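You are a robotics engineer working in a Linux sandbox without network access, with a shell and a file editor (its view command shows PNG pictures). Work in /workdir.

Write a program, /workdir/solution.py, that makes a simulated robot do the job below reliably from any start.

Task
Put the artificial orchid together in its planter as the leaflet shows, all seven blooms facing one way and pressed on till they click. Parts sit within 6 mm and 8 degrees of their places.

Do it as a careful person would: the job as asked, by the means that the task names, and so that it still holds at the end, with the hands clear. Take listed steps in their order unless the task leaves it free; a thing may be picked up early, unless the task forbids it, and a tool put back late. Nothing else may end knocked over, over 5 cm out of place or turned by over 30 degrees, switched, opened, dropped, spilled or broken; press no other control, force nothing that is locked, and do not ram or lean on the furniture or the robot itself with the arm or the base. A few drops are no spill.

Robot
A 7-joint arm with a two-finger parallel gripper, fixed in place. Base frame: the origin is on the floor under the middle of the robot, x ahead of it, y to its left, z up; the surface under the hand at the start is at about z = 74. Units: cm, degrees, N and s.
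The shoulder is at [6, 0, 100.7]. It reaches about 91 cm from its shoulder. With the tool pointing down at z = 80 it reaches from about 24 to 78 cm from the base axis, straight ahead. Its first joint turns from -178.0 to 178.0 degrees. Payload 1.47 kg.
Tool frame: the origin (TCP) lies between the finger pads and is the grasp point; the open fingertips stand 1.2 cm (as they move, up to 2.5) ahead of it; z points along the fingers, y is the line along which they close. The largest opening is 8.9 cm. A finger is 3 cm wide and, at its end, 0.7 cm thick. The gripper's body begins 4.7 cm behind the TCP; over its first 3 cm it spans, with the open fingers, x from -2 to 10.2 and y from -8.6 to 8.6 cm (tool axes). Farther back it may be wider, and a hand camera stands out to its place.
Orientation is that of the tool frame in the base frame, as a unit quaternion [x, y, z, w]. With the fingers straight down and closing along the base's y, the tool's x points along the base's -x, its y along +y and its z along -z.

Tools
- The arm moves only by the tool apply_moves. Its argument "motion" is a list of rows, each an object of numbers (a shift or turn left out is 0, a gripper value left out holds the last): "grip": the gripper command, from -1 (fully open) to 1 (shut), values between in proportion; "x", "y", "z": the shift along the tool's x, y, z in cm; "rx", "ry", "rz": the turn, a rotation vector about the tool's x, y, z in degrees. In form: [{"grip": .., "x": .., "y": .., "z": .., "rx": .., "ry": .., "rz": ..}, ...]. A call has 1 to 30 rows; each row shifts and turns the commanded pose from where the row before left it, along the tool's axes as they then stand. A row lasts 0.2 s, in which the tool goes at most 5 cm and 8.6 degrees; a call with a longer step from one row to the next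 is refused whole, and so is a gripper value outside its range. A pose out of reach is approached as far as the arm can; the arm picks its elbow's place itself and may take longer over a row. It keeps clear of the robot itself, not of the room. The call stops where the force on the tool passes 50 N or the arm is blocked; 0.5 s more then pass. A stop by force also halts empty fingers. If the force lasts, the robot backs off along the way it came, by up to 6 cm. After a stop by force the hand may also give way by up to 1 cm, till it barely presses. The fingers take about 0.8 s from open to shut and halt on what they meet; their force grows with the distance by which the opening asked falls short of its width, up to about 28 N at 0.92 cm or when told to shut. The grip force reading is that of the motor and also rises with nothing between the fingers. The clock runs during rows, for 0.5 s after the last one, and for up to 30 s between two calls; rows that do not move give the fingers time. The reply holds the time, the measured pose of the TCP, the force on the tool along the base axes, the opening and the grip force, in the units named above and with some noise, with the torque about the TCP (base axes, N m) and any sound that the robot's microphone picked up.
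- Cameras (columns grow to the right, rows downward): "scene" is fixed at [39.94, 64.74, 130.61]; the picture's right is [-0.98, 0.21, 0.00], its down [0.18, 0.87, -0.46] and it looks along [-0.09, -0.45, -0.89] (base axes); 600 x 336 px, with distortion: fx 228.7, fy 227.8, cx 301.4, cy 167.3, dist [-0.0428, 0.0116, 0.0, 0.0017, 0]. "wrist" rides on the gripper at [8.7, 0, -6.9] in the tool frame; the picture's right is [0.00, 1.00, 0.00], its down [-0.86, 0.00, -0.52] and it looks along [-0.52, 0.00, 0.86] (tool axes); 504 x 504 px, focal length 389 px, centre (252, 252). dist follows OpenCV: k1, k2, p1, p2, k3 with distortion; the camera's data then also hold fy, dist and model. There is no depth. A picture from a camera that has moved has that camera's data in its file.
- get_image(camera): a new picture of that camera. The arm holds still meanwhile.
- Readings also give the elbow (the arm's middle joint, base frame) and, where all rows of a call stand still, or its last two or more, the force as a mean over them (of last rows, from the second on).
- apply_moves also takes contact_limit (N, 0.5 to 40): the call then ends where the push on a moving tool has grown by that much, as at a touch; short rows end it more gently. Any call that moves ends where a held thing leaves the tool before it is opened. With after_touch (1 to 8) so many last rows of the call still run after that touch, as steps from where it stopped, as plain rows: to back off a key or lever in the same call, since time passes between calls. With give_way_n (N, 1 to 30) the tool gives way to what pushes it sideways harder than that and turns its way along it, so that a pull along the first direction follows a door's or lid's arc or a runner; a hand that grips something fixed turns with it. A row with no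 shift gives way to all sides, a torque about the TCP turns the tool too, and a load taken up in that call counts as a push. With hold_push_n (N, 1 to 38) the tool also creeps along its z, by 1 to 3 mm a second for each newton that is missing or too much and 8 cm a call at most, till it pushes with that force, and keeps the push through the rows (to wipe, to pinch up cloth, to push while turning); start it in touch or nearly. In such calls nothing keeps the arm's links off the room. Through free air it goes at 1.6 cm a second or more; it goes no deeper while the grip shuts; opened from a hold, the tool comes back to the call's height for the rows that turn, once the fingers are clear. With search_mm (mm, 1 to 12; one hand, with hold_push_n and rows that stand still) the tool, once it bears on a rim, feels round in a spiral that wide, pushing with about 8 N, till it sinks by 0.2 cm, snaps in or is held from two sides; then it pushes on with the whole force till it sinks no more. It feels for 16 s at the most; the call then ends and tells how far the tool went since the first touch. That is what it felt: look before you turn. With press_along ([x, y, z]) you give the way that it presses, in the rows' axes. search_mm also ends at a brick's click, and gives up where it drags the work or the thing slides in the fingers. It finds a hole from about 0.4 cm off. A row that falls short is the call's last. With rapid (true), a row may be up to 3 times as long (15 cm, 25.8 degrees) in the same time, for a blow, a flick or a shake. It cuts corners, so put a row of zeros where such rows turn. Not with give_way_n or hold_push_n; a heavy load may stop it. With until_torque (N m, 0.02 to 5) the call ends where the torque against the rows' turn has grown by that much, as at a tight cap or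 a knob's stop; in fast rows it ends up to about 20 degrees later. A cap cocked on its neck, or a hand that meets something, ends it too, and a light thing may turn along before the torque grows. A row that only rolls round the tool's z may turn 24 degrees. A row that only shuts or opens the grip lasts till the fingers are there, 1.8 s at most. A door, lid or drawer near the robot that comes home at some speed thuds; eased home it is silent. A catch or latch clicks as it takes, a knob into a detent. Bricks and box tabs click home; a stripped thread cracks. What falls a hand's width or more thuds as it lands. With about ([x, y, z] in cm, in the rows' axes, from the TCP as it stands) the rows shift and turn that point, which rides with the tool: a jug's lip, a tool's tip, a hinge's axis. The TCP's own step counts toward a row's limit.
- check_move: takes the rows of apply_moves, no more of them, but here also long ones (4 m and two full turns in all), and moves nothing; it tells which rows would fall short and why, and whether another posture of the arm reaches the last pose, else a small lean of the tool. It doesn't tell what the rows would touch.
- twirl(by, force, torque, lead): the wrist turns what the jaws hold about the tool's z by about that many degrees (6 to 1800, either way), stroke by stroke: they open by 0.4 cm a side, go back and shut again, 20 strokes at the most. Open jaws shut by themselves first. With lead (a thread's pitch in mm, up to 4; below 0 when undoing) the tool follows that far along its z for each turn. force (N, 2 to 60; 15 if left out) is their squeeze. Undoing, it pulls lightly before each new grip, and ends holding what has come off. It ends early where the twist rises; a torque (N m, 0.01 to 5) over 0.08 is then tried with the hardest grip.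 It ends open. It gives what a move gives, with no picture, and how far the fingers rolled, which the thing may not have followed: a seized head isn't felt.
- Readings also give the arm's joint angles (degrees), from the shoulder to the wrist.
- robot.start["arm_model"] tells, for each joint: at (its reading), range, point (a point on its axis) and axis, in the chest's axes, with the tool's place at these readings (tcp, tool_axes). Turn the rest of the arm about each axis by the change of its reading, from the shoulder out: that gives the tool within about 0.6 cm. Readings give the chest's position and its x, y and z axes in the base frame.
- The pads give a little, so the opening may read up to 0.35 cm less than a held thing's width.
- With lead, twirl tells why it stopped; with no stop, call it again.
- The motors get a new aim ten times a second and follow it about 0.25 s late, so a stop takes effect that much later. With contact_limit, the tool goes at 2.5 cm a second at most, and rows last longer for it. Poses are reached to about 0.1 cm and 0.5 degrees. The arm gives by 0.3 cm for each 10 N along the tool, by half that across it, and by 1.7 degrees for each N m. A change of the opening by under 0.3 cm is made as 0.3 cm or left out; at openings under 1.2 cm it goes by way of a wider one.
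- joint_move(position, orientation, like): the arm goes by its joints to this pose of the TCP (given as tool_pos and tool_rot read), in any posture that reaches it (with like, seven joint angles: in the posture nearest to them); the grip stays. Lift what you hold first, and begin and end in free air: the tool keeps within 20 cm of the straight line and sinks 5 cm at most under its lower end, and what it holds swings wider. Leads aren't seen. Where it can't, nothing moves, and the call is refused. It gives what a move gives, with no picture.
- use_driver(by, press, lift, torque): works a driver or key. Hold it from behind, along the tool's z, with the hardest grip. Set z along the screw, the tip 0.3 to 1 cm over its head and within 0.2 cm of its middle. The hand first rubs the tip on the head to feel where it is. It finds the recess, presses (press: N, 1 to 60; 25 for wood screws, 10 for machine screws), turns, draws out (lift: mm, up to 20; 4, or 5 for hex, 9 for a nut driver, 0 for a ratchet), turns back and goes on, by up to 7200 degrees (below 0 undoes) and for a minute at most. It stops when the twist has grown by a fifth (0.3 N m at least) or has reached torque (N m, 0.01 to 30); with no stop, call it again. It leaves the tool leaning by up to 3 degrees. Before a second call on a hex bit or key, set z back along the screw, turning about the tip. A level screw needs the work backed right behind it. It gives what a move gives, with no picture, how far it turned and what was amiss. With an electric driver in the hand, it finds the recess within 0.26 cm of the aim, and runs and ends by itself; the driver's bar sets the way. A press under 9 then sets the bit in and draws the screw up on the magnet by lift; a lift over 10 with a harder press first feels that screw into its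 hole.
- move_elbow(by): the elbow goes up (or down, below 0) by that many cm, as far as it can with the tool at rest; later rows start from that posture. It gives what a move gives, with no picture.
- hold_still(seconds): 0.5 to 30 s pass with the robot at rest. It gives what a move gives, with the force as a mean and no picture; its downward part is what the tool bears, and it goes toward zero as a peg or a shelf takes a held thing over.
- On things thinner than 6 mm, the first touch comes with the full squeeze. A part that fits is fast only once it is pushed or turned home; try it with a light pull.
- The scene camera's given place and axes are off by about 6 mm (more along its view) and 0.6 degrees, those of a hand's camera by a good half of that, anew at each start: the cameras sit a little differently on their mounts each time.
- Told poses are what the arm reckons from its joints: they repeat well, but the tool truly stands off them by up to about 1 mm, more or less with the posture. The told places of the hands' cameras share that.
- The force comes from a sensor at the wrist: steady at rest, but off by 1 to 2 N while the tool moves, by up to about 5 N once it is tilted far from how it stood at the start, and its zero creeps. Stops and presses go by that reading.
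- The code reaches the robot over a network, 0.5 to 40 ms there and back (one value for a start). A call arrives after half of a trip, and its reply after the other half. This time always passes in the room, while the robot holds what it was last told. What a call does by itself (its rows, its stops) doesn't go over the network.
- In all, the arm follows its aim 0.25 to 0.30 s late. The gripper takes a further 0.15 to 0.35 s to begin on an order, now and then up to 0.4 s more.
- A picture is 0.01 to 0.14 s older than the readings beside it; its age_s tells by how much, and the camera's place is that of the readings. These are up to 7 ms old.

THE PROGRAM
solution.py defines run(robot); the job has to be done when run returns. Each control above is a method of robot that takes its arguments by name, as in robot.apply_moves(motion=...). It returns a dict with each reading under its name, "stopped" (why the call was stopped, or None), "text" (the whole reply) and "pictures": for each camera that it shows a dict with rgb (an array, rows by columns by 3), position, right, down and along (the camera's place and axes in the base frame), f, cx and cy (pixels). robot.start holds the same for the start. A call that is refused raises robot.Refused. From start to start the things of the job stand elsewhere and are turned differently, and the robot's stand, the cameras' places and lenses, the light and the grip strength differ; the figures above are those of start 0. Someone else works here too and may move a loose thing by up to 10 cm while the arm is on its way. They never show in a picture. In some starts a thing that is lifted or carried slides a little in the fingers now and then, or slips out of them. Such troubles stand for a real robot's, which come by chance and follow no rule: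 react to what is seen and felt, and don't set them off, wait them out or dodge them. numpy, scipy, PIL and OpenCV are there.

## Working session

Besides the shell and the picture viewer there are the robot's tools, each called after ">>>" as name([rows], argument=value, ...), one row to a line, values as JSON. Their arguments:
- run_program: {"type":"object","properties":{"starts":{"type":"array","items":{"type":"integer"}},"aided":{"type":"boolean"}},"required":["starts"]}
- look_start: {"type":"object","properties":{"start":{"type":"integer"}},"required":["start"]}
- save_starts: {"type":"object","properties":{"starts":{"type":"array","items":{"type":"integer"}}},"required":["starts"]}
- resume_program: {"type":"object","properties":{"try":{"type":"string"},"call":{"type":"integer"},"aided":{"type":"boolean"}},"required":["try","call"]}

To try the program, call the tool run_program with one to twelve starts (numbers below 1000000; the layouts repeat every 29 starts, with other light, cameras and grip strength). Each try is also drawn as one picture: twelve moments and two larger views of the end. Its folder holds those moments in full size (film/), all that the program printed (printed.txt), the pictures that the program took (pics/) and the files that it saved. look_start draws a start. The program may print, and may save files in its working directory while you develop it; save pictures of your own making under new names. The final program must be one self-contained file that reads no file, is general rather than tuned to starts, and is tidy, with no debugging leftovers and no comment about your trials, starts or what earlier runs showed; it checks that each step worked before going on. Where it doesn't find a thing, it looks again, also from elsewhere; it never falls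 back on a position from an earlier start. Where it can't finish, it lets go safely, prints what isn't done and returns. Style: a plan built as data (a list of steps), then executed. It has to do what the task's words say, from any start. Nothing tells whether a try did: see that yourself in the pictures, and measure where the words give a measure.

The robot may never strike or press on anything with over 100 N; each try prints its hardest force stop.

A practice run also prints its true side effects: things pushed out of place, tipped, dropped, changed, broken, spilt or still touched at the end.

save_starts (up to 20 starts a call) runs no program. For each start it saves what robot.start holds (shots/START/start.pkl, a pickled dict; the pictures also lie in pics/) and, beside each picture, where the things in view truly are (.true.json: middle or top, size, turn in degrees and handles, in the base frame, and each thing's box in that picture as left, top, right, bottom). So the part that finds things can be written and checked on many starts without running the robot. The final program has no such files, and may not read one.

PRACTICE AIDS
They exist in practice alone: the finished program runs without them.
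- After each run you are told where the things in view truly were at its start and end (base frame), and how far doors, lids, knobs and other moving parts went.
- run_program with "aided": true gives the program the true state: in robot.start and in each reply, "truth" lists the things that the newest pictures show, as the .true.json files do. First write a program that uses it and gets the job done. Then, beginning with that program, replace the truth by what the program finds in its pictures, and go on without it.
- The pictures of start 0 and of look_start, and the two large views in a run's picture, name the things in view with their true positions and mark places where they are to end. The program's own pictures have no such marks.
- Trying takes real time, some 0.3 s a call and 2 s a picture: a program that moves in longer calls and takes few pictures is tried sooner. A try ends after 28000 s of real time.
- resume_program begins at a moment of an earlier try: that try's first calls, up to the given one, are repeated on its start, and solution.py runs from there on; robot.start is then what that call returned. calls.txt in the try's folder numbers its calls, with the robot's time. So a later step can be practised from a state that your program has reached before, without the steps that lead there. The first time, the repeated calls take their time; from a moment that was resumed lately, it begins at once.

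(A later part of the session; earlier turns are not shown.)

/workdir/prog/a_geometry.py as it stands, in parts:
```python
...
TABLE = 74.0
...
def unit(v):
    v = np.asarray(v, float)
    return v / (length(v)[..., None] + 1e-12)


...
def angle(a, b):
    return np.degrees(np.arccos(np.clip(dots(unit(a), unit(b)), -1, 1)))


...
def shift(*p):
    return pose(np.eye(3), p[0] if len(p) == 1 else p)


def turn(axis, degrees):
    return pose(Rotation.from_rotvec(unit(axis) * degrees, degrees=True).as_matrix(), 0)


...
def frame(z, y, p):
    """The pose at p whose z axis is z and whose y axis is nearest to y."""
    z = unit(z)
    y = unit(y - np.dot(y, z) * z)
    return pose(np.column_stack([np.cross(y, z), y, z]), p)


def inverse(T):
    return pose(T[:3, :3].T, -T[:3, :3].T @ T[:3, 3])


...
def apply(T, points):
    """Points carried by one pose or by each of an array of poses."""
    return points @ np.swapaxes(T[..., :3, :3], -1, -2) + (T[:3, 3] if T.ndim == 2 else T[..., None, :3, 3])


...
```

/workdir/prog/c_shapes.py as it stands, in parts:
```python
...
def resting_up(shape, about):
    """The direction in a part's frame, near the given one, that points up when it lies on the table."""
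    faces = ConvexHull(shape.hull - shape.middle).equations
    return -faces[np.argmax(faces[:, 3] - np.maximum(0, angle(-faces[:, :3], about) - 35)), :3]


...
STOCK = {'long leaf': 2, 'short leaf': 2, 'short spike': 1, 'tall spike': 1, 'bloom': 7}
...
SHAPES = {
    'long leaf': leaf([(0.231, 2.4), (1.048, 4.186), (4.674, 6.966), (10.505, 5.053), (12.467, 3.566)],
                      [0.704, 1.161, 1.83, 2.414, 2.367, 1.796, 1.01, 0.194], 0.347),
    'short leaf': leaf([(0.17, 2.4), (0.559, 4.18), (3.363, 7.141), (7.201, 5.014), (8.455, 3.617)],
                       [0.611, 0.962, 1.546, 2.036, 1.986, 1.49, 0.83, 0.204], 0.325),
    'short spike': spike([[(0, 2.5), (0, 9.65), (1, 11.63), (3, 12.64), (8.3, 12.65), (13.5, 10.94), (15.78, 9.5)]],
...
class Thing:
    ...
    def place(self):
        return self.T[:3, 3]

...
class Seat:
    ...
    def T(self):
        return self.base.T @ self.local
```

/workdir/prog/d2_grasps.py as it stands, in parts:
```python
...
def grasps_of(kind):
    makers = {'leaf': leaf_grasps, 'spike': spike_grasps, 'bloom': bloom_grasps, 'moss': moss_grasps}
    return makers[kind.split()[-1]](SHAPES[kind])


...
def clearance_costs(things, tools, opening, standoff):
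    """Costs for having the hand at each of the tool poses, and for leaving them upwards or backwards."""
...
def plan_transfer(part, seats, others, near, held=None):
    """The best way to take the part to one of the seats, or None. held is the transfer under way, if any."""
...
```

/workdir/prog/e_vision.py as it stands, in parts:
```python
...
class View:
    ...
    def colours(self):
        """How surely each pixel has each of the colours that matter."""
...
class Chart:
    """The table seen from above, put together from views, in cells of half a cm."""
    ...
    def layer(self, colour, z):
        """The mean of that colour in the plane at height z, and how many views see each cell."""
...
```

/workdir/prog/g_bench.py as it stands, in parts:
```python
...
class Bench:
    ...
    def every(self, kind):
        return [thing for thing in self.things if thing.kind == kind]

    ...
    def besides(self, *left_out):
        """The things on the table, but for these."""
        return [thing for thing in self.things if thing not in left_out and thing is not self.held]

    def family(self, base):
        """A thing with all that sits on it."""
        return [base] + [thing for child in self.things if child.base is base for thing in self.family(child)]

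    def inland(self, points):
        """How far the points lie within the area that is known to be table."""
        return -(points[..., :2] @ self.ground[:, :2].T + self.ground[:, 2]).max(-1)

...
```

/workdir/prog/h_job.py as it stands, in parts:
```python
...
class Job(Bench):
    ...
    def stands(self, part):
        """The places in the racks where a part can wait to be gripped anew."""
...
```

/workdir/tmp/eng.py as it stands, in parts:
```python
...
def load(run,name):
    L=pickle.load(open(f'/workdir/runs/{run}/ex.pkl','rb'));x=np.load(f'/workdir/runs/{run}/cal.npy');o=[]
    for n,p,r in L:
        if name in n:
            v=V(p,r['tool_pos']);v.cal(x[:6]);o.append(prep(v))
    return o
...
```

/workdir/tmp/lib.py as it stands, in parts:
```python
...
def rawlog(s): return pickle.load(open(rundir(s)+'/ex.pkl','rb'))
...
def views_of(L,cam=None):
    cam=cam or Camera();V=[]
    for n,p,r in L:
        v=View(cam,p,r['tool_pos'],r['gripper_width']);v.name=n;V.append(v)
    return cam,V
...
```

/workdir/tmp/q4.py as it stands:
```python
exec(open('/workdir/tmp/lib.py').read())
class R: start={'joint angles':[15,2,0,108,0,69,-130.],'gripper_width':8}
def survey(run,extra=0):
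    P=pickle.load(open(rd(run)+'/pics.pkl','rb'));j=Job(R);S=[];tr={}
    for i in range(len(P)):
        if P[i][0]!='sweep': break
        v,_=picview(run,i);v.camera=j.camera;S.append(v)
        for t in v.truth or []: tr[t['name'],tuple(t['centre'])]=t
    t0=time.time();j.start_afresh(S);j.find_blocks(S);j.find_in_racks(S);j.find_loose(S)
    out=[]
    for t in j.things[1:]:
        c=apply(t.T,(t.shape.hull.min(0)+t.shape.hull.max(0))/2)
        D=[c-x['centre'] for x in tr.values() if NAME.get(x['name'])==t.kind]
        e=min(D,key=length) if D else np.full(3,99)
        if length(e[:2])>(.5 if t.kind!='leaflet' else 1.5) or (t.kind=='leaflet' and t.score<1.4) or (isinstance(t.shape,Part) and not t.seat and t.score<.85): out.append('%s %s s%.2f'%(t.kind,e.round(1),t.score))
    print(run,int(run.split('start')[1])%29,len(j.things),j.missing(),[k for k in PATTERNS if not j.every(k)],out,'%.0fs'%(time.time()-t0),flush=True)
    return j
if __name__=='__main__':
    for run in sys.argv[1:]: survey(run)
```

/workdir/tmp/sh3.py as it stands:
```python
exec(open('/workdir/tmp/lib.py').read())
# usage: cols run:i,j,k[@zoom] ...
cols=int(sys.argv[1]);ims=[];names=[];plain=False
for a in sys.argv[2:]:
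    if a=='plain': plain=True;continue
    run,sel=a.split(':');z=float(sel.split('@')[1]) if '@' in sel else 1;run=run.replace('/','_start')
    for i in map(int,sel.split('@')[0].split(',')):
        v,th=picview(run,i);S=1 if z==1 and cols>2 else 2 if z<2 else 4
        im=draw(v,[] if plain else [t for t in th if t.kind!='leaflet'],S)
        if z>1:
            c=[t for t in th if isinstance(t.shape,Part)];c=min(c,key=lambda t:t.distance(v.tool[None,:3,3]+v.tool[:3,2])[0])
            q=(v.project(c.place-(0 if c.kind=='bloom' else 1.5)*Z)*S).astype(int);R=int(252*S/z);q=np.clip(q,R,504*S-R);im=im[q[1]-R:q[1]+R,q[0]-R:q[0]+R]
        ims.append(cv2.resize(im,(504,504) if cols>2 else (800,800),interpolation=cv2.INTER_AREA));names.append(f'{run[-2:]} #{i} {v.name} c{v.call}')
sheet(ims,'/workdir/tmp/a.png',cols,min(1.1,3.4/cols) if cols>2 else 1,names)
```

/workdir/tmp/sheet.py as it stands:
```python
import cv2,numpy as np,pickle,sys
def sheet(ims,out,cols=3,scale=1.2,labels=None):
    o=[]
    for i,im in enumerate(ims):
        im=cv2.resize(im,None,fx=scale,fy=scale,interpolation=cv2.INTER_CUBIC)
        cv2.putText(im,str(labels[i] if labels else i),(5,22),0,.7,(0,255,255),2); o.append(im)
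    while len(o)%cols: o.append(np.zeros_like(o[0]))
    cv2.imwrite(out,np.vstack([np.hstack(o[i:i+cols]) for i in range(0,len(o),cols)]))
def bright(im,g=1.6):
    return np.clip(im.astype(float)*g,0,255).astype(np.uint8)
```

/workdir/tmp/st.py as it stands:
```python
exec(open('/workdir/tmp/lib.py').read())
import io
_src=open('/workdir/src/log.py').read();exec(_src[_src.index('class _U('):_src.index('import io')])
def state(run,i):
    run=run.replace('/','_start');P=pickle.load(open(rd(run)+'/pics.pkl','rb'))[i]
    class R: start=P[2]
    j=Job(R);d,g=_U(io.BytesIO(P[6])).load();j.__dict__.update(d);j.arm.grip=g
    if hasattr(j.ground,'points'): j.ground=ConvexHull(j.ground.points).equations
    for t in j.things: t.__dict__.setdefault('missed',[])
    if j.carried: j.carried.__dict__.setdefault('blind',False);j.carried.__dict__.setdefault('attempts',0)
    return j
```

```bash
cd /workdir && (OMP_NUM_THREADS=1 python tmp/q4.py $(ls runs | grep -E '^04[0-8]_start' | grep -v 047) > tmp/q4.out 2>&1 &) ; ls runs | grep -E '^04[0-8]_start' | wc -l; awk '$1>=1150 && $1<=1500' runs/048_start114/log.txt | grep -v -E 'track (planter|moss|.*rack|leaflet)| go \[' | cut -c1-190
```

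```text
39
1151.5     #137 track_hold bloom True ((0.7, 94), (0.99, 95), 29) [-0.04  0.03 -0.01] [-0.2 -0.2  4.1] err [-0.1  0.   0. ]
1151.5     #137 track tall spike True (0.91, 656) [ 0.01  0.02 -0.01] [-0.  0.  0.] err [ 0.  -0.1  0.1]
1156.4     #138 track_hold bloom True ((0.99, 94), (0.99, 95), 3) [-0.  0. -0.] [0. 0. 0.] err [-0.2  0.  -0.1]
1156.4     #138 track tall spike True (0.91, 859) [-0.01  0.   -0.  ] [-0.  0.  0.] err [ 0.  -0.1  0.1]
1159.3      move 2 left [-0.03 -0.03 -0.24] F [ 0.1 -0.9  0.3] w 1.43 STOP
1159.3    click_on seat:tall spike[11.9,0.0,19.0]-90 4
1160.5       move  left [-0.03  0.05 -0.16] F [-0.3 -2.3  3.3] w 1.43 
1161.6       move  left [-0.02  0.06 -0.18] F [-0.8 -3.6  5.9] w 1.43 
1162.8       move  left [-0.09  0.05 -0.17] F [-1.6 -5.4  9.3] w 1.43 
1164.0       move  left [ 0.02  0.07 -0.14] F [-2.1 -6.9 12.5] w 1.43 
1165.2       move  left [-0.01  0.   -0.1 ] F [-2.5 -7.9 14.1] w 1.43 
1165.2       !! apply_moves call 811 None ['heard: snap'] F [-2.9, -9.6, 17.2] w 1.43
1166.3       move  left [-0.02  0.06 -0.08] F [-2.9 -9.6 17.2] w 1.43 
1167.5       move  left [ 0.15 -0.25  0.79] F [ 0.3 -1.5  1. ] w 1.43 
1167.5    release seat:tall spike[11.9,0.0,19.0]-90
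1167.5       SEATED bloom cap tall spike [-0.04  0.03 -0.08  0.36  0.03  0.08]
1171.2      #139 track bloom True (0.97, 99) [-0.07  0.12 -0.01] [0.3 0.8 0. ] err [-0.2  0.1 -0.1]
1171.2    plan bloom[70.2,19.6,77.1] [1] -> <bloom[70.2,19.6,77.1] cap0 lean 3/1 seat:tall spike[1.4,0.0,21.2]-90 cost 76> 
1171.2   choose bloom [1] -> <bloom[70.2,19.6,77.1] cap0 lean 3/1 seat:tall spike[1.4,0.0,21.2]-90 cost 76> 
1171.2   pick <bloom[70.2,19.6,77.1] cap0 lean 3/1 seat:tall spike[1.4,0.0,21.2]-90 cost 76>
1183.0     #140 track bloom True (0.98, 99) [ 0.03  0.05 -0.01] [0.1 1.1 0.1] err [-0.2 -0.1 -0.1]
1185.6      move 4 left [ 0.05 -0.04  0.1 ] F [-0.1 -0.7 -0.3] w 2.72 
1185.6      shut w 1.43 F [-0.2, -0.7, -0.4]
1189.1     #141 track_hold bloom True ((0.7, 91), (1.0, 94), 3) [-0.03 -0.01  0.05] [ 0.3 -1.6 -2.2] err [-0.1 -0.2  0. ]
1189.1    plan bloom[70.1,19.6,80.1] [1] -> <bloom[70.1,19.6,80.1] cap0 lean 4/2 seat:tall spike[1.4,0.0,21.2]-90 cost 12> 
1189.1   choose bloom [1] -> <bloom[70.1,19.6,80.1] cap0 lean 4/2 seat:tall spike[1.4,0.0,21.2]-90 cost 12> 
1189.1   place seat:tall spike[1.4,0.0,21.2]-90
1192.8       !! joint_move call 834 the held thing left the tool; the commanded pose is now the measured one ['heard: thud'] F [0.0, -0.2, 1.6] w 0.0
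1194.3     TROUBLE the bloom slipped out of the hand
1194.3  survey
1224.5  fit_parts moss planter 1
1224.5  make_room
1224.5  fit_parts long leaf moss 2
1224.5  fit_parts short leaf moss 2
1224.5  make_room
1224.5  fit_parts short spike moss 1
1224.5  fit_parts bloom short spike 3
1224.5  fit_parts tall spike moss 1
1224.5  fit_parts bloom tall spike 4
1224.5    examine bloom[62.0,27.4,76.0]
1235.1    plan bloom[61.9,27.4,76.0] [1] -> None 
1235.1    plan bloom[75.0,14.7,77.1] [1] -> <bloom[75.0,14.7,77.1] cap0 lean 3/1 seat:tall spike[1.4,0.0,21.2]-90 cost 111> 
1235.1     plan bloom[61.9,27.4,76.0] [24] -> None 
1235.1    plan_over_rack bloom[61.9,27.4,76.0] [1] -> None 
1235.1     plan bloom[75.0,14.7,77.1] [24] -> <bloom[75.0,14.7,77.1] cap0 lean 3/0 seat:bloom rack[-6.8,-3.0,1.9]90 cost 110> 
1235.1    plan_over_rack bloom[75.0,14.7,77.1] [1] -> <bloom[75.0,14.7,77.1] cap0 lean 3/0 seat:bloom rack[-6.8,-3.0,1.9]90 cost 161> 
1235.1     plan bloom[61.9,27.4,76.0] [16] -> <bloom[61.9,27.4,76.0] petals0 lean 4/30 seat:room[14.6,45.8,76.0]180 cost 151> (2s)
1235.1    plan_over_table bloom[61.9,27.4,76.0] [1] -> <bloom[61.9,27.4,76.0] petals0 lean 4/30 seat:room[14.6,45.8,76.0]180 cost 599> (6s)
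1235.1     plan bloom[75.0,14.7,77.1] [16] -> <bloom[75.0,14.7,77.1] petals0 lean 48/45 seat:room[13.4,44.8,76.0]-90 cost 160> (2s)
1235.1    plan_over_table bloom[75.0,14.7,77.1] [1] -> <bloom[75.0,14.7,77.1] petals0 lean 48/45 seat:room[13.4,44.8,76.0]-90 cost 599> (6s)
1235.1   choose bloom [1] -> <bloom[61.9,27.4,76.0] petals0 lean 4/30 seat:room[14.6,45.8,76.0]180 cost 599> (16s)
1235.1   pick <bloom[61.9,27.4,76.0] petals0 lean 4/30 seat:room[14.6,45.8,76.0]180 cost 599>
1256.3     #152 track bloom True (0.97, 106) [ 0.07 -0.01 -0.07] [-0.1 -0.2 -0. ] err [ 0.1 -0.2  0.1]
1258.9      move 4 left [0.01 0.03 0.14] F [ 0.1 -0.5 -0.3] w 6.09 
1258.9      shut w 4.35 F [0.2, -0.6, -0.5]
1263.3     #153 track_hold bloom True ((0.93, 97), (0.94, 97), 29) [ 0. -0.  0.] [-0. -0. -0.] err [ 0.1 -0.2  0.1]
1263.3    plan bloom[62.0,27.3,78.9] [1] -> None 
1263.3     plan bloom[62.0,27.3,78.9] [24] -> None 
1263.3    plan_over_rack bloom[62.0,27.3,78.9] [1] -> None 
1263.3     plan bloom[62.0,27.3,78.9] [16] -> <bloom[62.0,27.3,78.9] petals0 lean 4/30 seat:room[15.4,45.4,76.0]135 cost 12> 
1263.3    plan_over_table bloom[62.0,27.3,78.9] [1] -> <bloom[62.0,27.3,78.9] petals0 lean 4/30 seat:room[15.4,45.4,76.0]135 cost 452> (4s)
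1263.3   choose bloom [1] -> <bloom[62.0,27.3,78.9] petals0 lean 4/30 seat:room[15.4,45.4,76.0]135 cost 452> (5s)
1263.3   lay_down seat:room[15.4,45.4,76.0]135
1278.4      move 3 left [-0.07  0.02 -0.04] F [ 0.4 -0.6  0.1] w 4.35 
1281.2    examine bloom[15.4,45.4,74.7]
1309.7    plan bloom[14.6,46.2,74.7] [1] -> None 
1309.7    plan bloom[75.0,14.7,77.1] [1] -> <bloom[75.0,14.7,77.1] cap0 lean 3/1 seat:tall spike[1.4,0.0,21.2]-90 cost 112> 
1309.7     plan bloom[14.6,46.2,74.7] [24] -> None 
1309.7    plan_over_rack bloom[14.6,46.2,74.7] [1] -> None 
1309.7     plan bloom[75.0,14.7,77.1] [28] -> <bloom[75.0,14.7,77.1] cap0 lean 3/0 seat:bloom rack[-6.8,-3.0,1.9]-0 cost 103> 
1309.7    plan_over_rack bloom[75.0,14.7,77.1] [1] -> <bloom[75.0,14.7,77.1] cap0 lean 3/0 seat:bloom rack[-6.8,-3.0,1.9]-0 cost 163> 
1309.7     plan bloom[14.6,46.2,74.7] [16] -> <bloom[14.6,46.2,74.7] petals0 lean 4/30 seat:room[15.4,45.4,76.0]135 cost 142> (2s)
1309.7    plan_over_table bloom[14.6,46.2,74.7] [1] -> <bloom[14.6,46.2,74.7] petals0 lean 4/30 seat:room[15.4,45.4,76.0]135 cost 590> (7s)
1309.7     plan bloom[75.0,14.7,77.1] [16] -> <bloom[75.0,14.7,77.1] petals0 lean 48/45 seat:room[17.7,63.5,76.0]135 cost 170> (3s)
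1309.7    plan_over_table bloom[75.0,14.7,77.1] [1] -> <bloom[75.0,14.7,77.1] petals0 lean 48/45 seat:room[17.7,63.5,76.0]135 cost 625> (7s)
1309.7   choose bloom [1] -> <bloom[14.6,46.2,74.7] petals0 lean 4/30 seat:room[15.4,45.4,76.0]135 cost 590> (55s)
1309.7   pick <bloom[14.6,46.2,74.7] petals0 lean 4/30 seat:room[15.4,45.4,76.0]135 cost 590>
1345.7     #157 track bloom True (0.98, 107) [-0.04 -0.02  0.04] [0.1 0.3 0.5] err [-0.1  0.1  0.2]
1348.3      move 4 left [-0.06  0.05 -0.06] F [ 0.1 -0.4 -0.3] w 6.09 
1348.3      shut w 4.35 F [0.2, -0.4, -0.3]
1352.8     #158 track_hold bloom True ((0.98, 98), (0.98, 97), 3) [-0.  0.  0.] [ 0. -0. -0.] err [-0.1  0.1  0.1]
1352.8    plan bloom[14.5,46.2,77.8] [1] -> None 
1352.8     plan bloom[14.5,46.2,77.8] [24] -> None 
1352.8    plan_over_rack bloom[14.5,46.2,77.8] [1] -> None 
1352.8     plan bloom[14.5,46.2,77.8] [16] -> <bloom[14.5,46.2,77.8] petals0 lean 5/30 seat:room[15.4,45.4,76.0]135 cost 10> 
1352.8    plan_over_table bloom[14.5,46.2,77.8] [1] -> <bloom[14.5,46.2,77.8] petals0 lean 5/30 seat:room[15.4,45.4,76.0]135 cost 457> (5s)
1352.8   choose bloom [1] -> <bloom[14.5,46.2,77.8] petals0 lean 5/30 seat:room[15.4,45.4,76.0]135 cost 457> (5s)
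1352.8   lay_down seat:room[15.4,45.4,76.0]135
1364.1      move 3 left [-0.03 -0.   -0.02] F [0.  0.1 0. ] w 4.35 STOP
1366.8    examine bloom[15.4,45.4,74.7]
1397.8    plan bloom[15.9,44.9,74.8] [1] -> None 
1397.8    plan bloom[75.0,14.7,77.1] [1] -> <bloom[75.0,14.7,77.1] cap0 lean 3/1 seat:tall spike[1.4,0.0,21.2]-90 cost 112> 
1397.8     plan bloom[15.9,44.9,74.8] [24] -> None 
1397.8    plan_over_rack bloom[15.9,44.9,74.8] [1] -> None 
1397.8     plan bloom[75.0,14.7,77.1] [28] -> <bloom[75.0,14.7,77.1] cap0 lean 3/0 seat:bloom rack[-6.8,-3.0,1.9]90 cost 112> 
1397.8    plan_over_rack bloom[75.0,14.7,77.1] [1] -> <bloom[75.0,14.7,77.1] cap0 lean 3/0 seat:bloom rack[-6.8,-3.0,1.9]90 cost 165> 
1397.8     plan bloom[15.9,44.9,74.8] [16] -> <bloom[15.9,44.9,74.8] petals0 lean 4/30 seat:room[14.6,45.8,76.0]180 cost 138> 
1397.8    plan_over_table bloom[15.9,44.9,74.8] [1] -> <bloom[15.9,44.9,74.8] petals0 lean 4/30 seat:room[14.6,45.8,76.0]180 cost 589> (6s)
1397.8     plan bloom[75.0,14.7,77.1] [16] -> <bloom[75.0,14.7,77.1] petals0 lean 48/45 seat:room[17.7,63.5,76.0]135 cost 175> (2s)
1397.8    plan_over_table bloom[75.0,14.7,77.1] [1] -> <bloom[75.0,14.7,77.1] petals0 lean 48/45 seat:room[17.7,63.5,76.0]135 cost 624> (6s)
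1397.8   choose bloom [1] -> <bloom[15.9,44.9,74.8] petals0 lean 4/30 seat:room[14.6,45.8,76.0]180 cost 589> (48s)
1397.8   pick <bloom[15.9,44.9,74.8] petals0 lean 4/30 seat:room[14.6,45.8,76.0]180 cost 589>
1434.8     #162 track bloom True (0.98, 105) [-0.04 -0.    0.04] [ 0.1 -0.1 -0.6] err [ 0.1 -0.1  0.2]
1437.4      move 4 left [-0.   -0.07  0.03] F [ 0.1 -0.3 -0.4] w 6.05 
1437.4      shut w 4.39 F [0.1, -0.3, -0.4]
1441.7     #163 track_hold bloom True ((0.9, 97), (0.94, 98), 29) [0.08 0.01 0.01] [ 1.3 -1.4 -0.5] err [ 0.1 -0.1  0.1]
1441.7    plan bloom[16.0,44.9,77.8] [1] -> None 
1441.7     plan bloom[16.0,44.9,77.8] [24] -> None 
1441.7    plan_over_rack bloom[16.0,44.9,77.8] [1] -> None 
1441.7     plan bloom[16.0,44.9,77.8] [16] -> <bloom[16.0,44.9,77.8] petals0 lean 4/30 seat:room[14.6,45.8,76.0]180 cost 8> 
1441.7    plan_over_table bloom[16.0,44.9,77.8] [1] -> <bloom[16.0,44.9,77.8] petals0 lean 4/30 seat:room[14.6,45.8,76.0]180 cost 453> (4s)
1441.7   choose bloom [1] -> <bloom[16.0,44.9,77.8] petals0 lean 4/30 seat:room[14.6,45.8,76.0]180 cost 453> (5s)
1441.7   lay_down seat:room[14.6,45.8,76.0]180
1452.2      move 3 left [ 0.05 -0.04 -0.05] F [ 0.4 -0.4  0.2] w 4.39 STOP
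1452.2      !! apply_moves call 965 None ['heard: thud'] F [0.3, -0.5, -0.1] w 6.09
1455.1    examine bloom[14.6,45.8,74.7]
1483.1     TROUBLE the bloom is not where it was
1483.1  survey
```

```bash
cd /workdir && python tmp/sh3.py 4 048/114:151,152,153,154,155,157,158,159,160,162,163,164 && python - <<'E'
exec(open('/workdir/tmp/st.py').read())
for i in (152,157,162):
    j=state('048/114',i)
    for t in j.every('bloom'):
        if not t.seat: print(i,t.place.round(1),'up',t.T[2,:3].round(2), 'inland',j.inland(t.place))
print(resting_up(SHAPES['bloom'],X),resting_up(SHAPES['bloom'],-X))
E
```

```text
152 [62.  27.3 75.9] up [ 0.83  0.55 -0.04] inland 15.362598226241388
157 [14.6 46.2 74.8] up [ 0.83 -0.56 -0.04] inland 5.40514100260967
162 [15.9 44.8 74.8] up [ 0.83  0.56 -0.04] inland 6.0036185383563065
[ 0.89681065 -0.44194419 -0.02039611] [-0.99120748 -0.00477859 -0.13223049]
```

View /workdir/tmp/a.png

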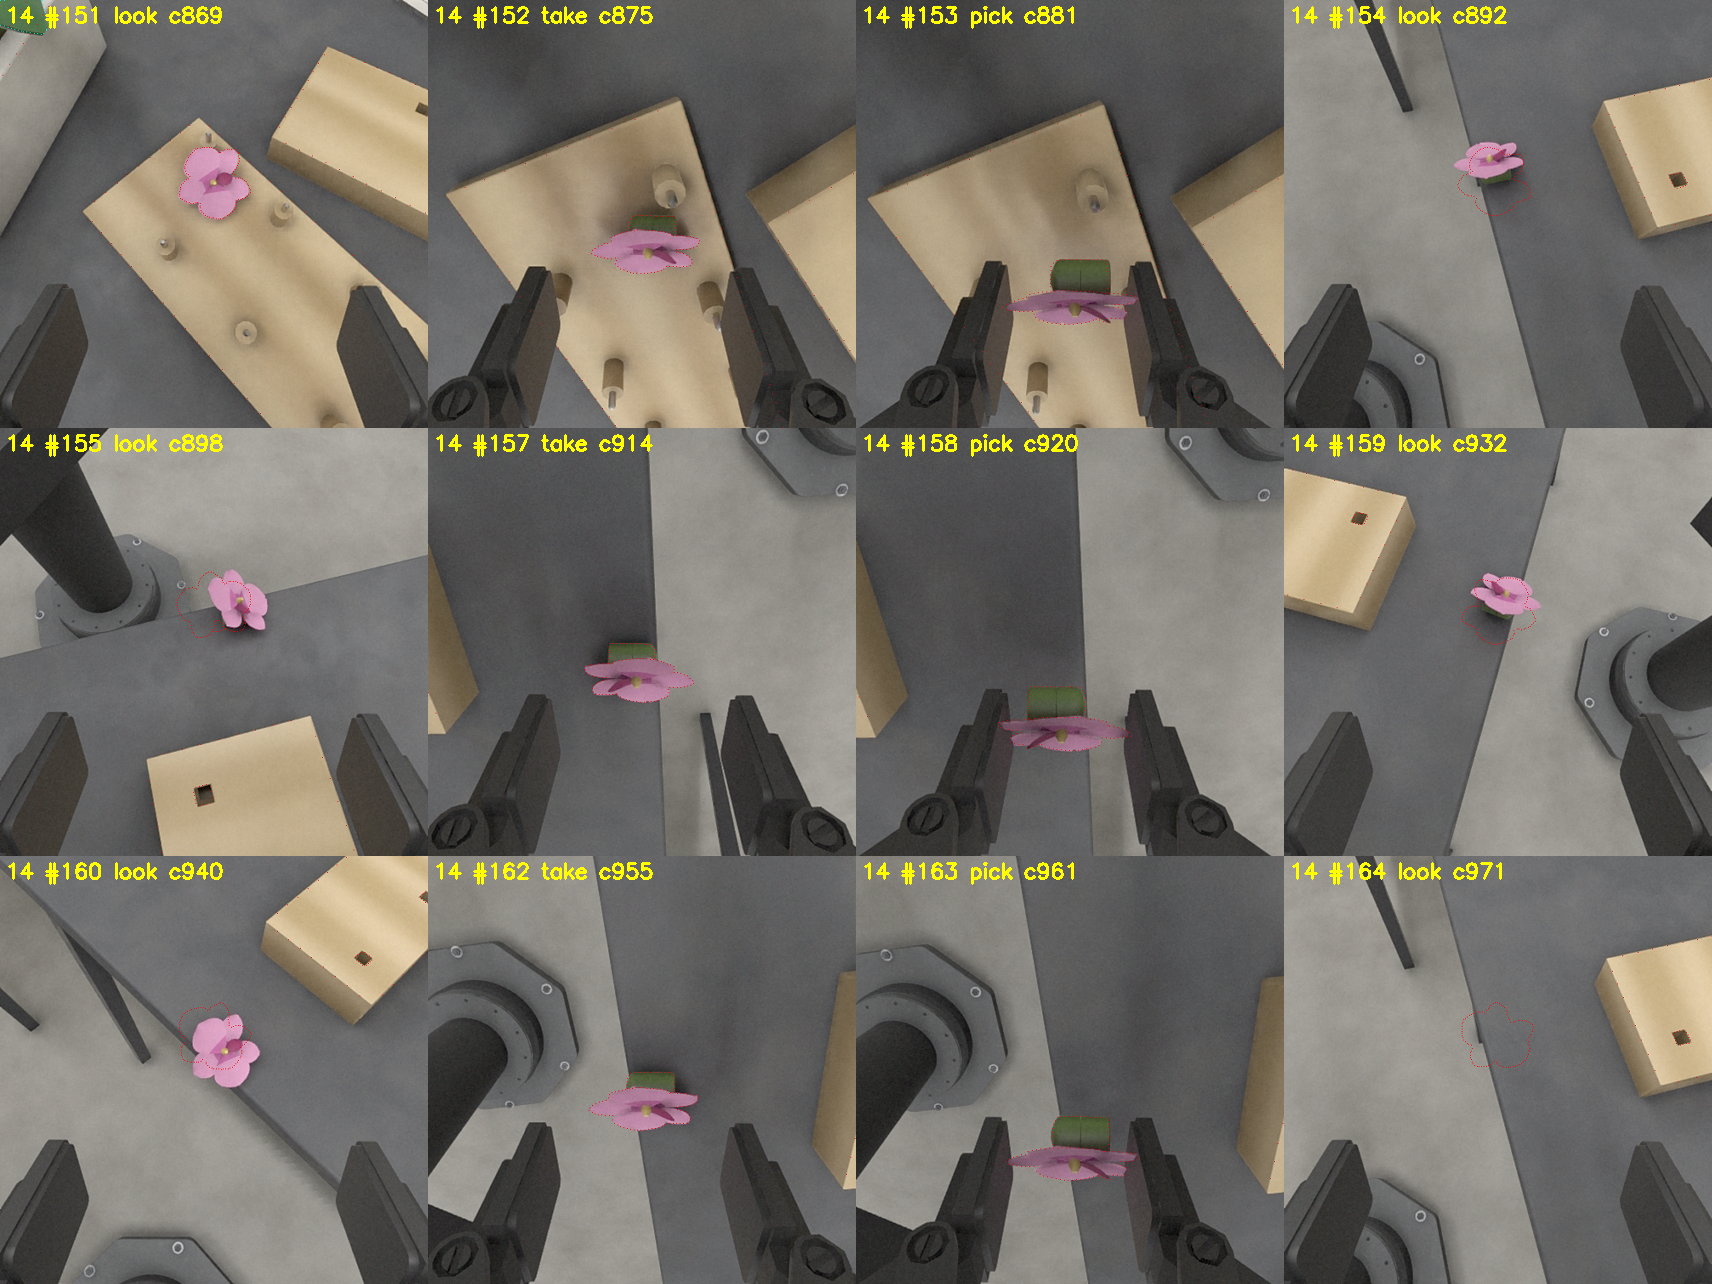

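```bash
cd /workdir && python tmp/top.py 048/114:15 048/114:157; cat tmp/q4.out
```

```text
048/114:15 long leaf [33.4 44.2 76.1] up [-0.03  0.96  0.26]
048/114:15 long leaf [43.5 61.6 76. ] up [-0.03 -0.96  0.27]
048/114:15 short leaf [13.6 47.1 74.9] up [-0.08  0.87  0.49]
048/114:15 short leaf [16.1 63.5 75.6] up [-0.02  0.98  0.22]
048/114:157 bloom [13.5 45.7 75.3] up [ 0.83 -0.56 -0.04]
040_start48 19 20 [] [] [] 24s
```

View /workdir/tmp/a.png

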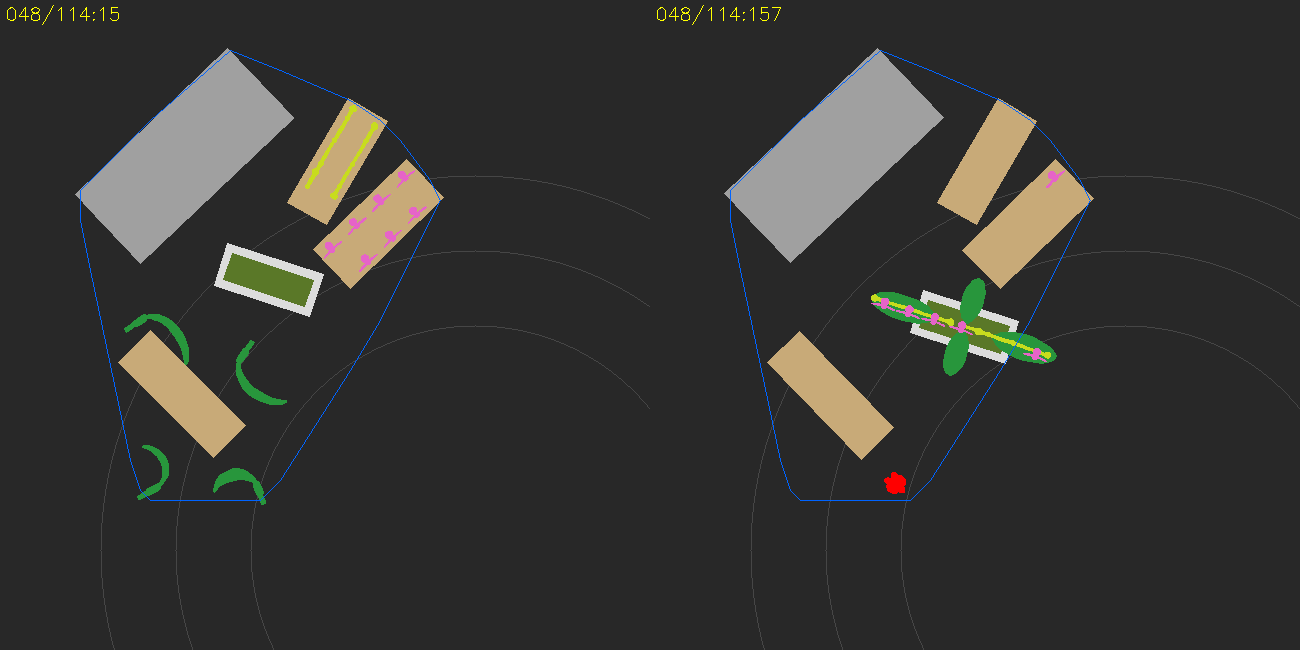

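```bash
cd /workdir && cat > tmp/q5.py <<'E'
exec(open('/workdir/tmp/st.py').read())
j=state('048/114',157)
b=[t for t in j.every('bloom') if not t.seat][0]
sh=b.shape
F=ConvexHull(sh.hull-sh.middle).equations
seen=[]
for f in F[np.argsort(-F[:,3])]:
    if all(angle(f[:3],s)>8 for s in seen): seen.append(f[:3]);print((-f[:3]).round(2),round(-f[3],2))
    if len(seen)>7: break
others=j.besides(b);St=j.stands(b);print(len(St))
for up in ([0.83,0.56,-0.04],[1,0,0],[-0.99,0,-0.13]):
  up=unit(up)
  for spot in ((30,48),(45,0),(55,5)):
    out=[]
    for yaw in range(0,360,45):
        T=turn(Z,yaw)@inverse(frame(up,np.roll(up,1)+0.1,sh.middle));T[2,3]+=TABLE-apply(T,sh.hull)[:,2].min();T=shift(*spot,0)@T
        p=Thing('bloom',T)
        n=[(f.name,int(np.isfinite(clearance_costs(others,T@f.poses,f.opening,3)).sum())) for f in grasps_of('bloom')]
        t=plan_transfer(p,St,others,j.arm.joints)
        out.append('%d/%d:%s'%(n[0][1],n[1][1],t and '%s%.0f'%(t.family.name[0],t.cost)))
    print(up.round(2),spot,out,flush=True)
E
python tmp/q5.py
```

```text
[-0.99 -0.   -0.13] 0.71
[-0.99 -0.13 -0.04] 0.81
[-0.96 -0.24  0.11] 0.99
[-0.96  0.24  0.11] 0.99
[ 0.77 -0.64 -0.  ] 1.18
[ 0.77  0.64 -0.  ] 1.19
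[ 0.75 -0.64 -0.16] 1.25
[ 0.9  -0.44 -0.02] 1.28
24
[ 0.83  0.56 -0.04] (30, 48) ['0/0:None', '0/4:None', '0/140:None', '0/2:None', '0/0:None', '0/10:None', '0/81:None', '0/0:None']
[ 0.83  0.56 -0.04] (45, 0) ['0/250:None', '0/221:None', '0/240:None', '0/250:None', '0/250:None', '0/234:None', '0/249:None', '0/250:None']
[ 0.83  0.56 -0.04] (55, 5) ['0/237:None', '0/231:None', '0/223:None', '0/236:None', '0/242:None', '0/243:None', '0/207:None', '0/239:None']
[1. 0. 0.] (30, 48) ['0/107:None', '0/171:None', '0/117:None', '0/134:p211', '0/129:p284', '0/175:None', '0/75:None', '0/121:p241']
[1. 0. 0.] (45, 0) ['0/1174:p248', '0/1179:p207', '0/1164:p187', '0/1186:p187', '0/1185:p189', '0/1153:p189', '0/1167:p190', '0/1189:p245']
[1. 0. 0.] (55, 5) ['0/1138:p192', '0/1133:p192', '0/1150:p186', '0/1155:p201', '0/1146:p221', '0/1143:p214', '0/1136:p192', '0/1159:p196']
[-0.99  0.   -0.13] (30, 48) ['26/0:c284', '0/0:None', '36/0:c226', '66/0:c210', '38/0:c234', '0/0:None', '12/0:None', '51/0:c252']
[-0.99  0.   -0.13] (45, 0) ['88/0:c213', '88/0:c158', '88/0:c120', '88/0:c121', '88/0:c129', '88/0:c124', '85/0:c142', '72/0:c217']
[-0.99  0.   -0.13] (55, 5) ['88/0:c125', '88/0:c132', '88/0:c120', '88/0:c145', '82/0:c177', '85/0:c167', '85/0:c131', '72/0:c216']
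```

```bash
cd /workdir && grep -H -E "^ *[0-9.]+ +pick <bloom.*petals" runs/0[34]*/log.txt | cut -c1-170; cat tmp/q4.out
```

```text
runs/040_start48/log.txt: 699.8   pick <bloom[59.4,26.7,74.7] petals0 lean 12/12 seat:room[41.0,54.4,76.1]78 cost 441>
runs/040_start48/log.txt: 779.8   pick <bloom[41.2,55.2,74.8] petals0 lean 58/40 seat:room[39.0,54.3,77.9]-26 cost 570>
runs/040_start51/log.txt: 718.3   pick <bloom[66.6,13.0,74.3] petals0 lean 12/15 seat:bloom rack[0.0,-3.0,1.9]180 cost 298>
runs/040_start51/log.txt:1134.6   pick <bloom[30.4,26.3,74.5] petals0 lean 16/45 seat:bloom rack[6.8,-3.0,1.9]-90 cost 395>
runs/040_start52/log.txt: 712.0   pick <bloom[58.3,20.3,74.7] petals0 lean 12/12 seat:room[1.3,44.6,76.1]-101 cost 412>
runs/040_start52/log.txt: 795.9   pick <bloom[3.4,44.3,74.8] petals0 lean 42/50 seat:room[2.4,45.2,77.9]-161 cost 425>
runs/040_start52/log.txt:1182.1   pick <bloom[60.5,43.7,74.5] petals0 lean 19/45 seat:bloom rack[-6.8,-3.0,1.9]-0 cost 241>
runs/040_start52/log.txt:1390.1   pick <bloom[45.3,28.1,77.1] petals0 lean 32/30 seat:bloom rack[6.8,-3.0,1.9]180 cost 837>
runs/040_start52/log.txt:1548.6   pick <bloom[40.4,20.2,75.5] petals0 lean 54/56 seat:bloom rack[6.8,-3.0,1.9]-90 cost 355>
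runs/048_start114/log.txt:1235.1   pick <bloom[61.9,27.4,76.0] petals0 lean 4/30 seat:room[14.6,45.8,76.0]180 cost 599>
runs/048_start114/log.txt:1309.7   pick <bloom[14.6,46.2,74.7] petals0 lean 4/30 seat:room[15.4,45.4,76.0]135 cost 590>
runs/048_start114/log.txt:1397.8   pick <bloom[15.9,44.9,74.8] petals0 lean 4/30 seat:room[14.6,45.8,76.0]180 cost 589>
040_start48 19 20 [] [] [] 24s
040_start50 21 20 [] [] ['leaflet [99 99 99] s1.72'] 21s
040_start51 22 20 [] [] ['spike rack [99 99 99] s1.59'] 27s
040_start52 23 20 [] [] ['leaflet [99 99 99] s1.70', 'bloom rack [99 99 99] s1.64'] 25s
041_start46 17 20 [] [] ['bloom rack [99 99 99] s1.62'] 26s
041_start47 18 20 [] [] ['spike rack [99 99 99] s1.56'] 27s
041_start48 19 20 [] [] [] 22s
041_start50 21 20 [] [] ['leaflet [99 99 99] s1.71'] 22s
041_start51 22 20 [] [] ['spike rack [99 99 99] s1.56', 'short leaf [-0.1 -0.  -0.2] s0.84'] 25s
041_start52 23 20 [] [] ['leaflet [99 99 99] s1.70', 'bloom rack [99 99 99] s1.67'] 25s
042_start53 24 20 [] [] ['bloom rack [99 99 99] s1.65'] 24s
```

```bash
cd /workdir && cat > tmp/q6.py <<'E'
exec(open('/workdir/tmp/lib.py').read())
ims=[];names=[]
for s in range(29,58):
    cam,V=views_of(rawlog(s));cam.mount,cam.gain,th=pickle.load(open(f'/workdir/tmp/new{s}.pkl','rb'))
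    S=[v for v in V if v.name=='survey']
    for v in S:
        r,g,b=cv2.split(cv2.GaussianBlur(v.image,(0,0),1.5))
        v.colours['table']=(np.abs(np.log((np.dstack([r,g,b])+1)/70)).max(2)<0.35).astype(np.float32)
    L,seen=Chart(S).layer('table',TABLE)
    im=np.dstack([L*255,L*255,np.where(seen<.5,128,L*255)]).astype('u1')
    P=lambda p:((p[:,:2]-(-30,-100))*2).astype(np.int32)
    for k,T in th:
        if k not in STOCK: cv2.polylines(im,[cv2.convexHull(P(apply(T,SHAPES[k].hull)))],1,(0,160,255),1)
        elif 'leaf' in k: cv2.circle(im,tuple(P(apply(T,SHAPES[k].middle)[None])[0].tolist()),3,(0,255,0),-1)
    ims.append(np.ascontiguousarray(im.transpose(1,0,2)[::-1,::-1]));names.append(str(s%29))
sheet(ims,'/workdir/tmp/a.png',5,0.85,names)
E
python tmp/q6.py; cat tmp/q4.out | tail -n +12
```

```text
042_start54 25 20 [] [] ['bloom rack [99 99 99] s1.62'] 21s
042_start55 26 20 [] [] ['bloom rack [99 99 99] s1.61'] 22s
042_start56 27 20 [] [] ['spike rack [99 99 99] s1.45', 'short leaf [-0.1  0.1  0. ] s0.73'] 22s
Traceback (most recent call last):
  File "/workdir/tmp/q4.py", line 19, in <module>
    for run in sys.argv[1:]: survey(run)
                             ~~~~~~^^^^^
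  File "/workdir/tmp/q4.py", line 4, in survey
    P=pickle.load(open(rd(run)+'/pics.pkl','rb'));j=Job(R);S=[];tr={}
                  ~~~~^^^^^^^^^^^^^^^^^^^^^^^^^^
FileNotFoundError: [Errno 2] No such file or directory: '/workdir/runs/043_start55/pics.pkl'
```

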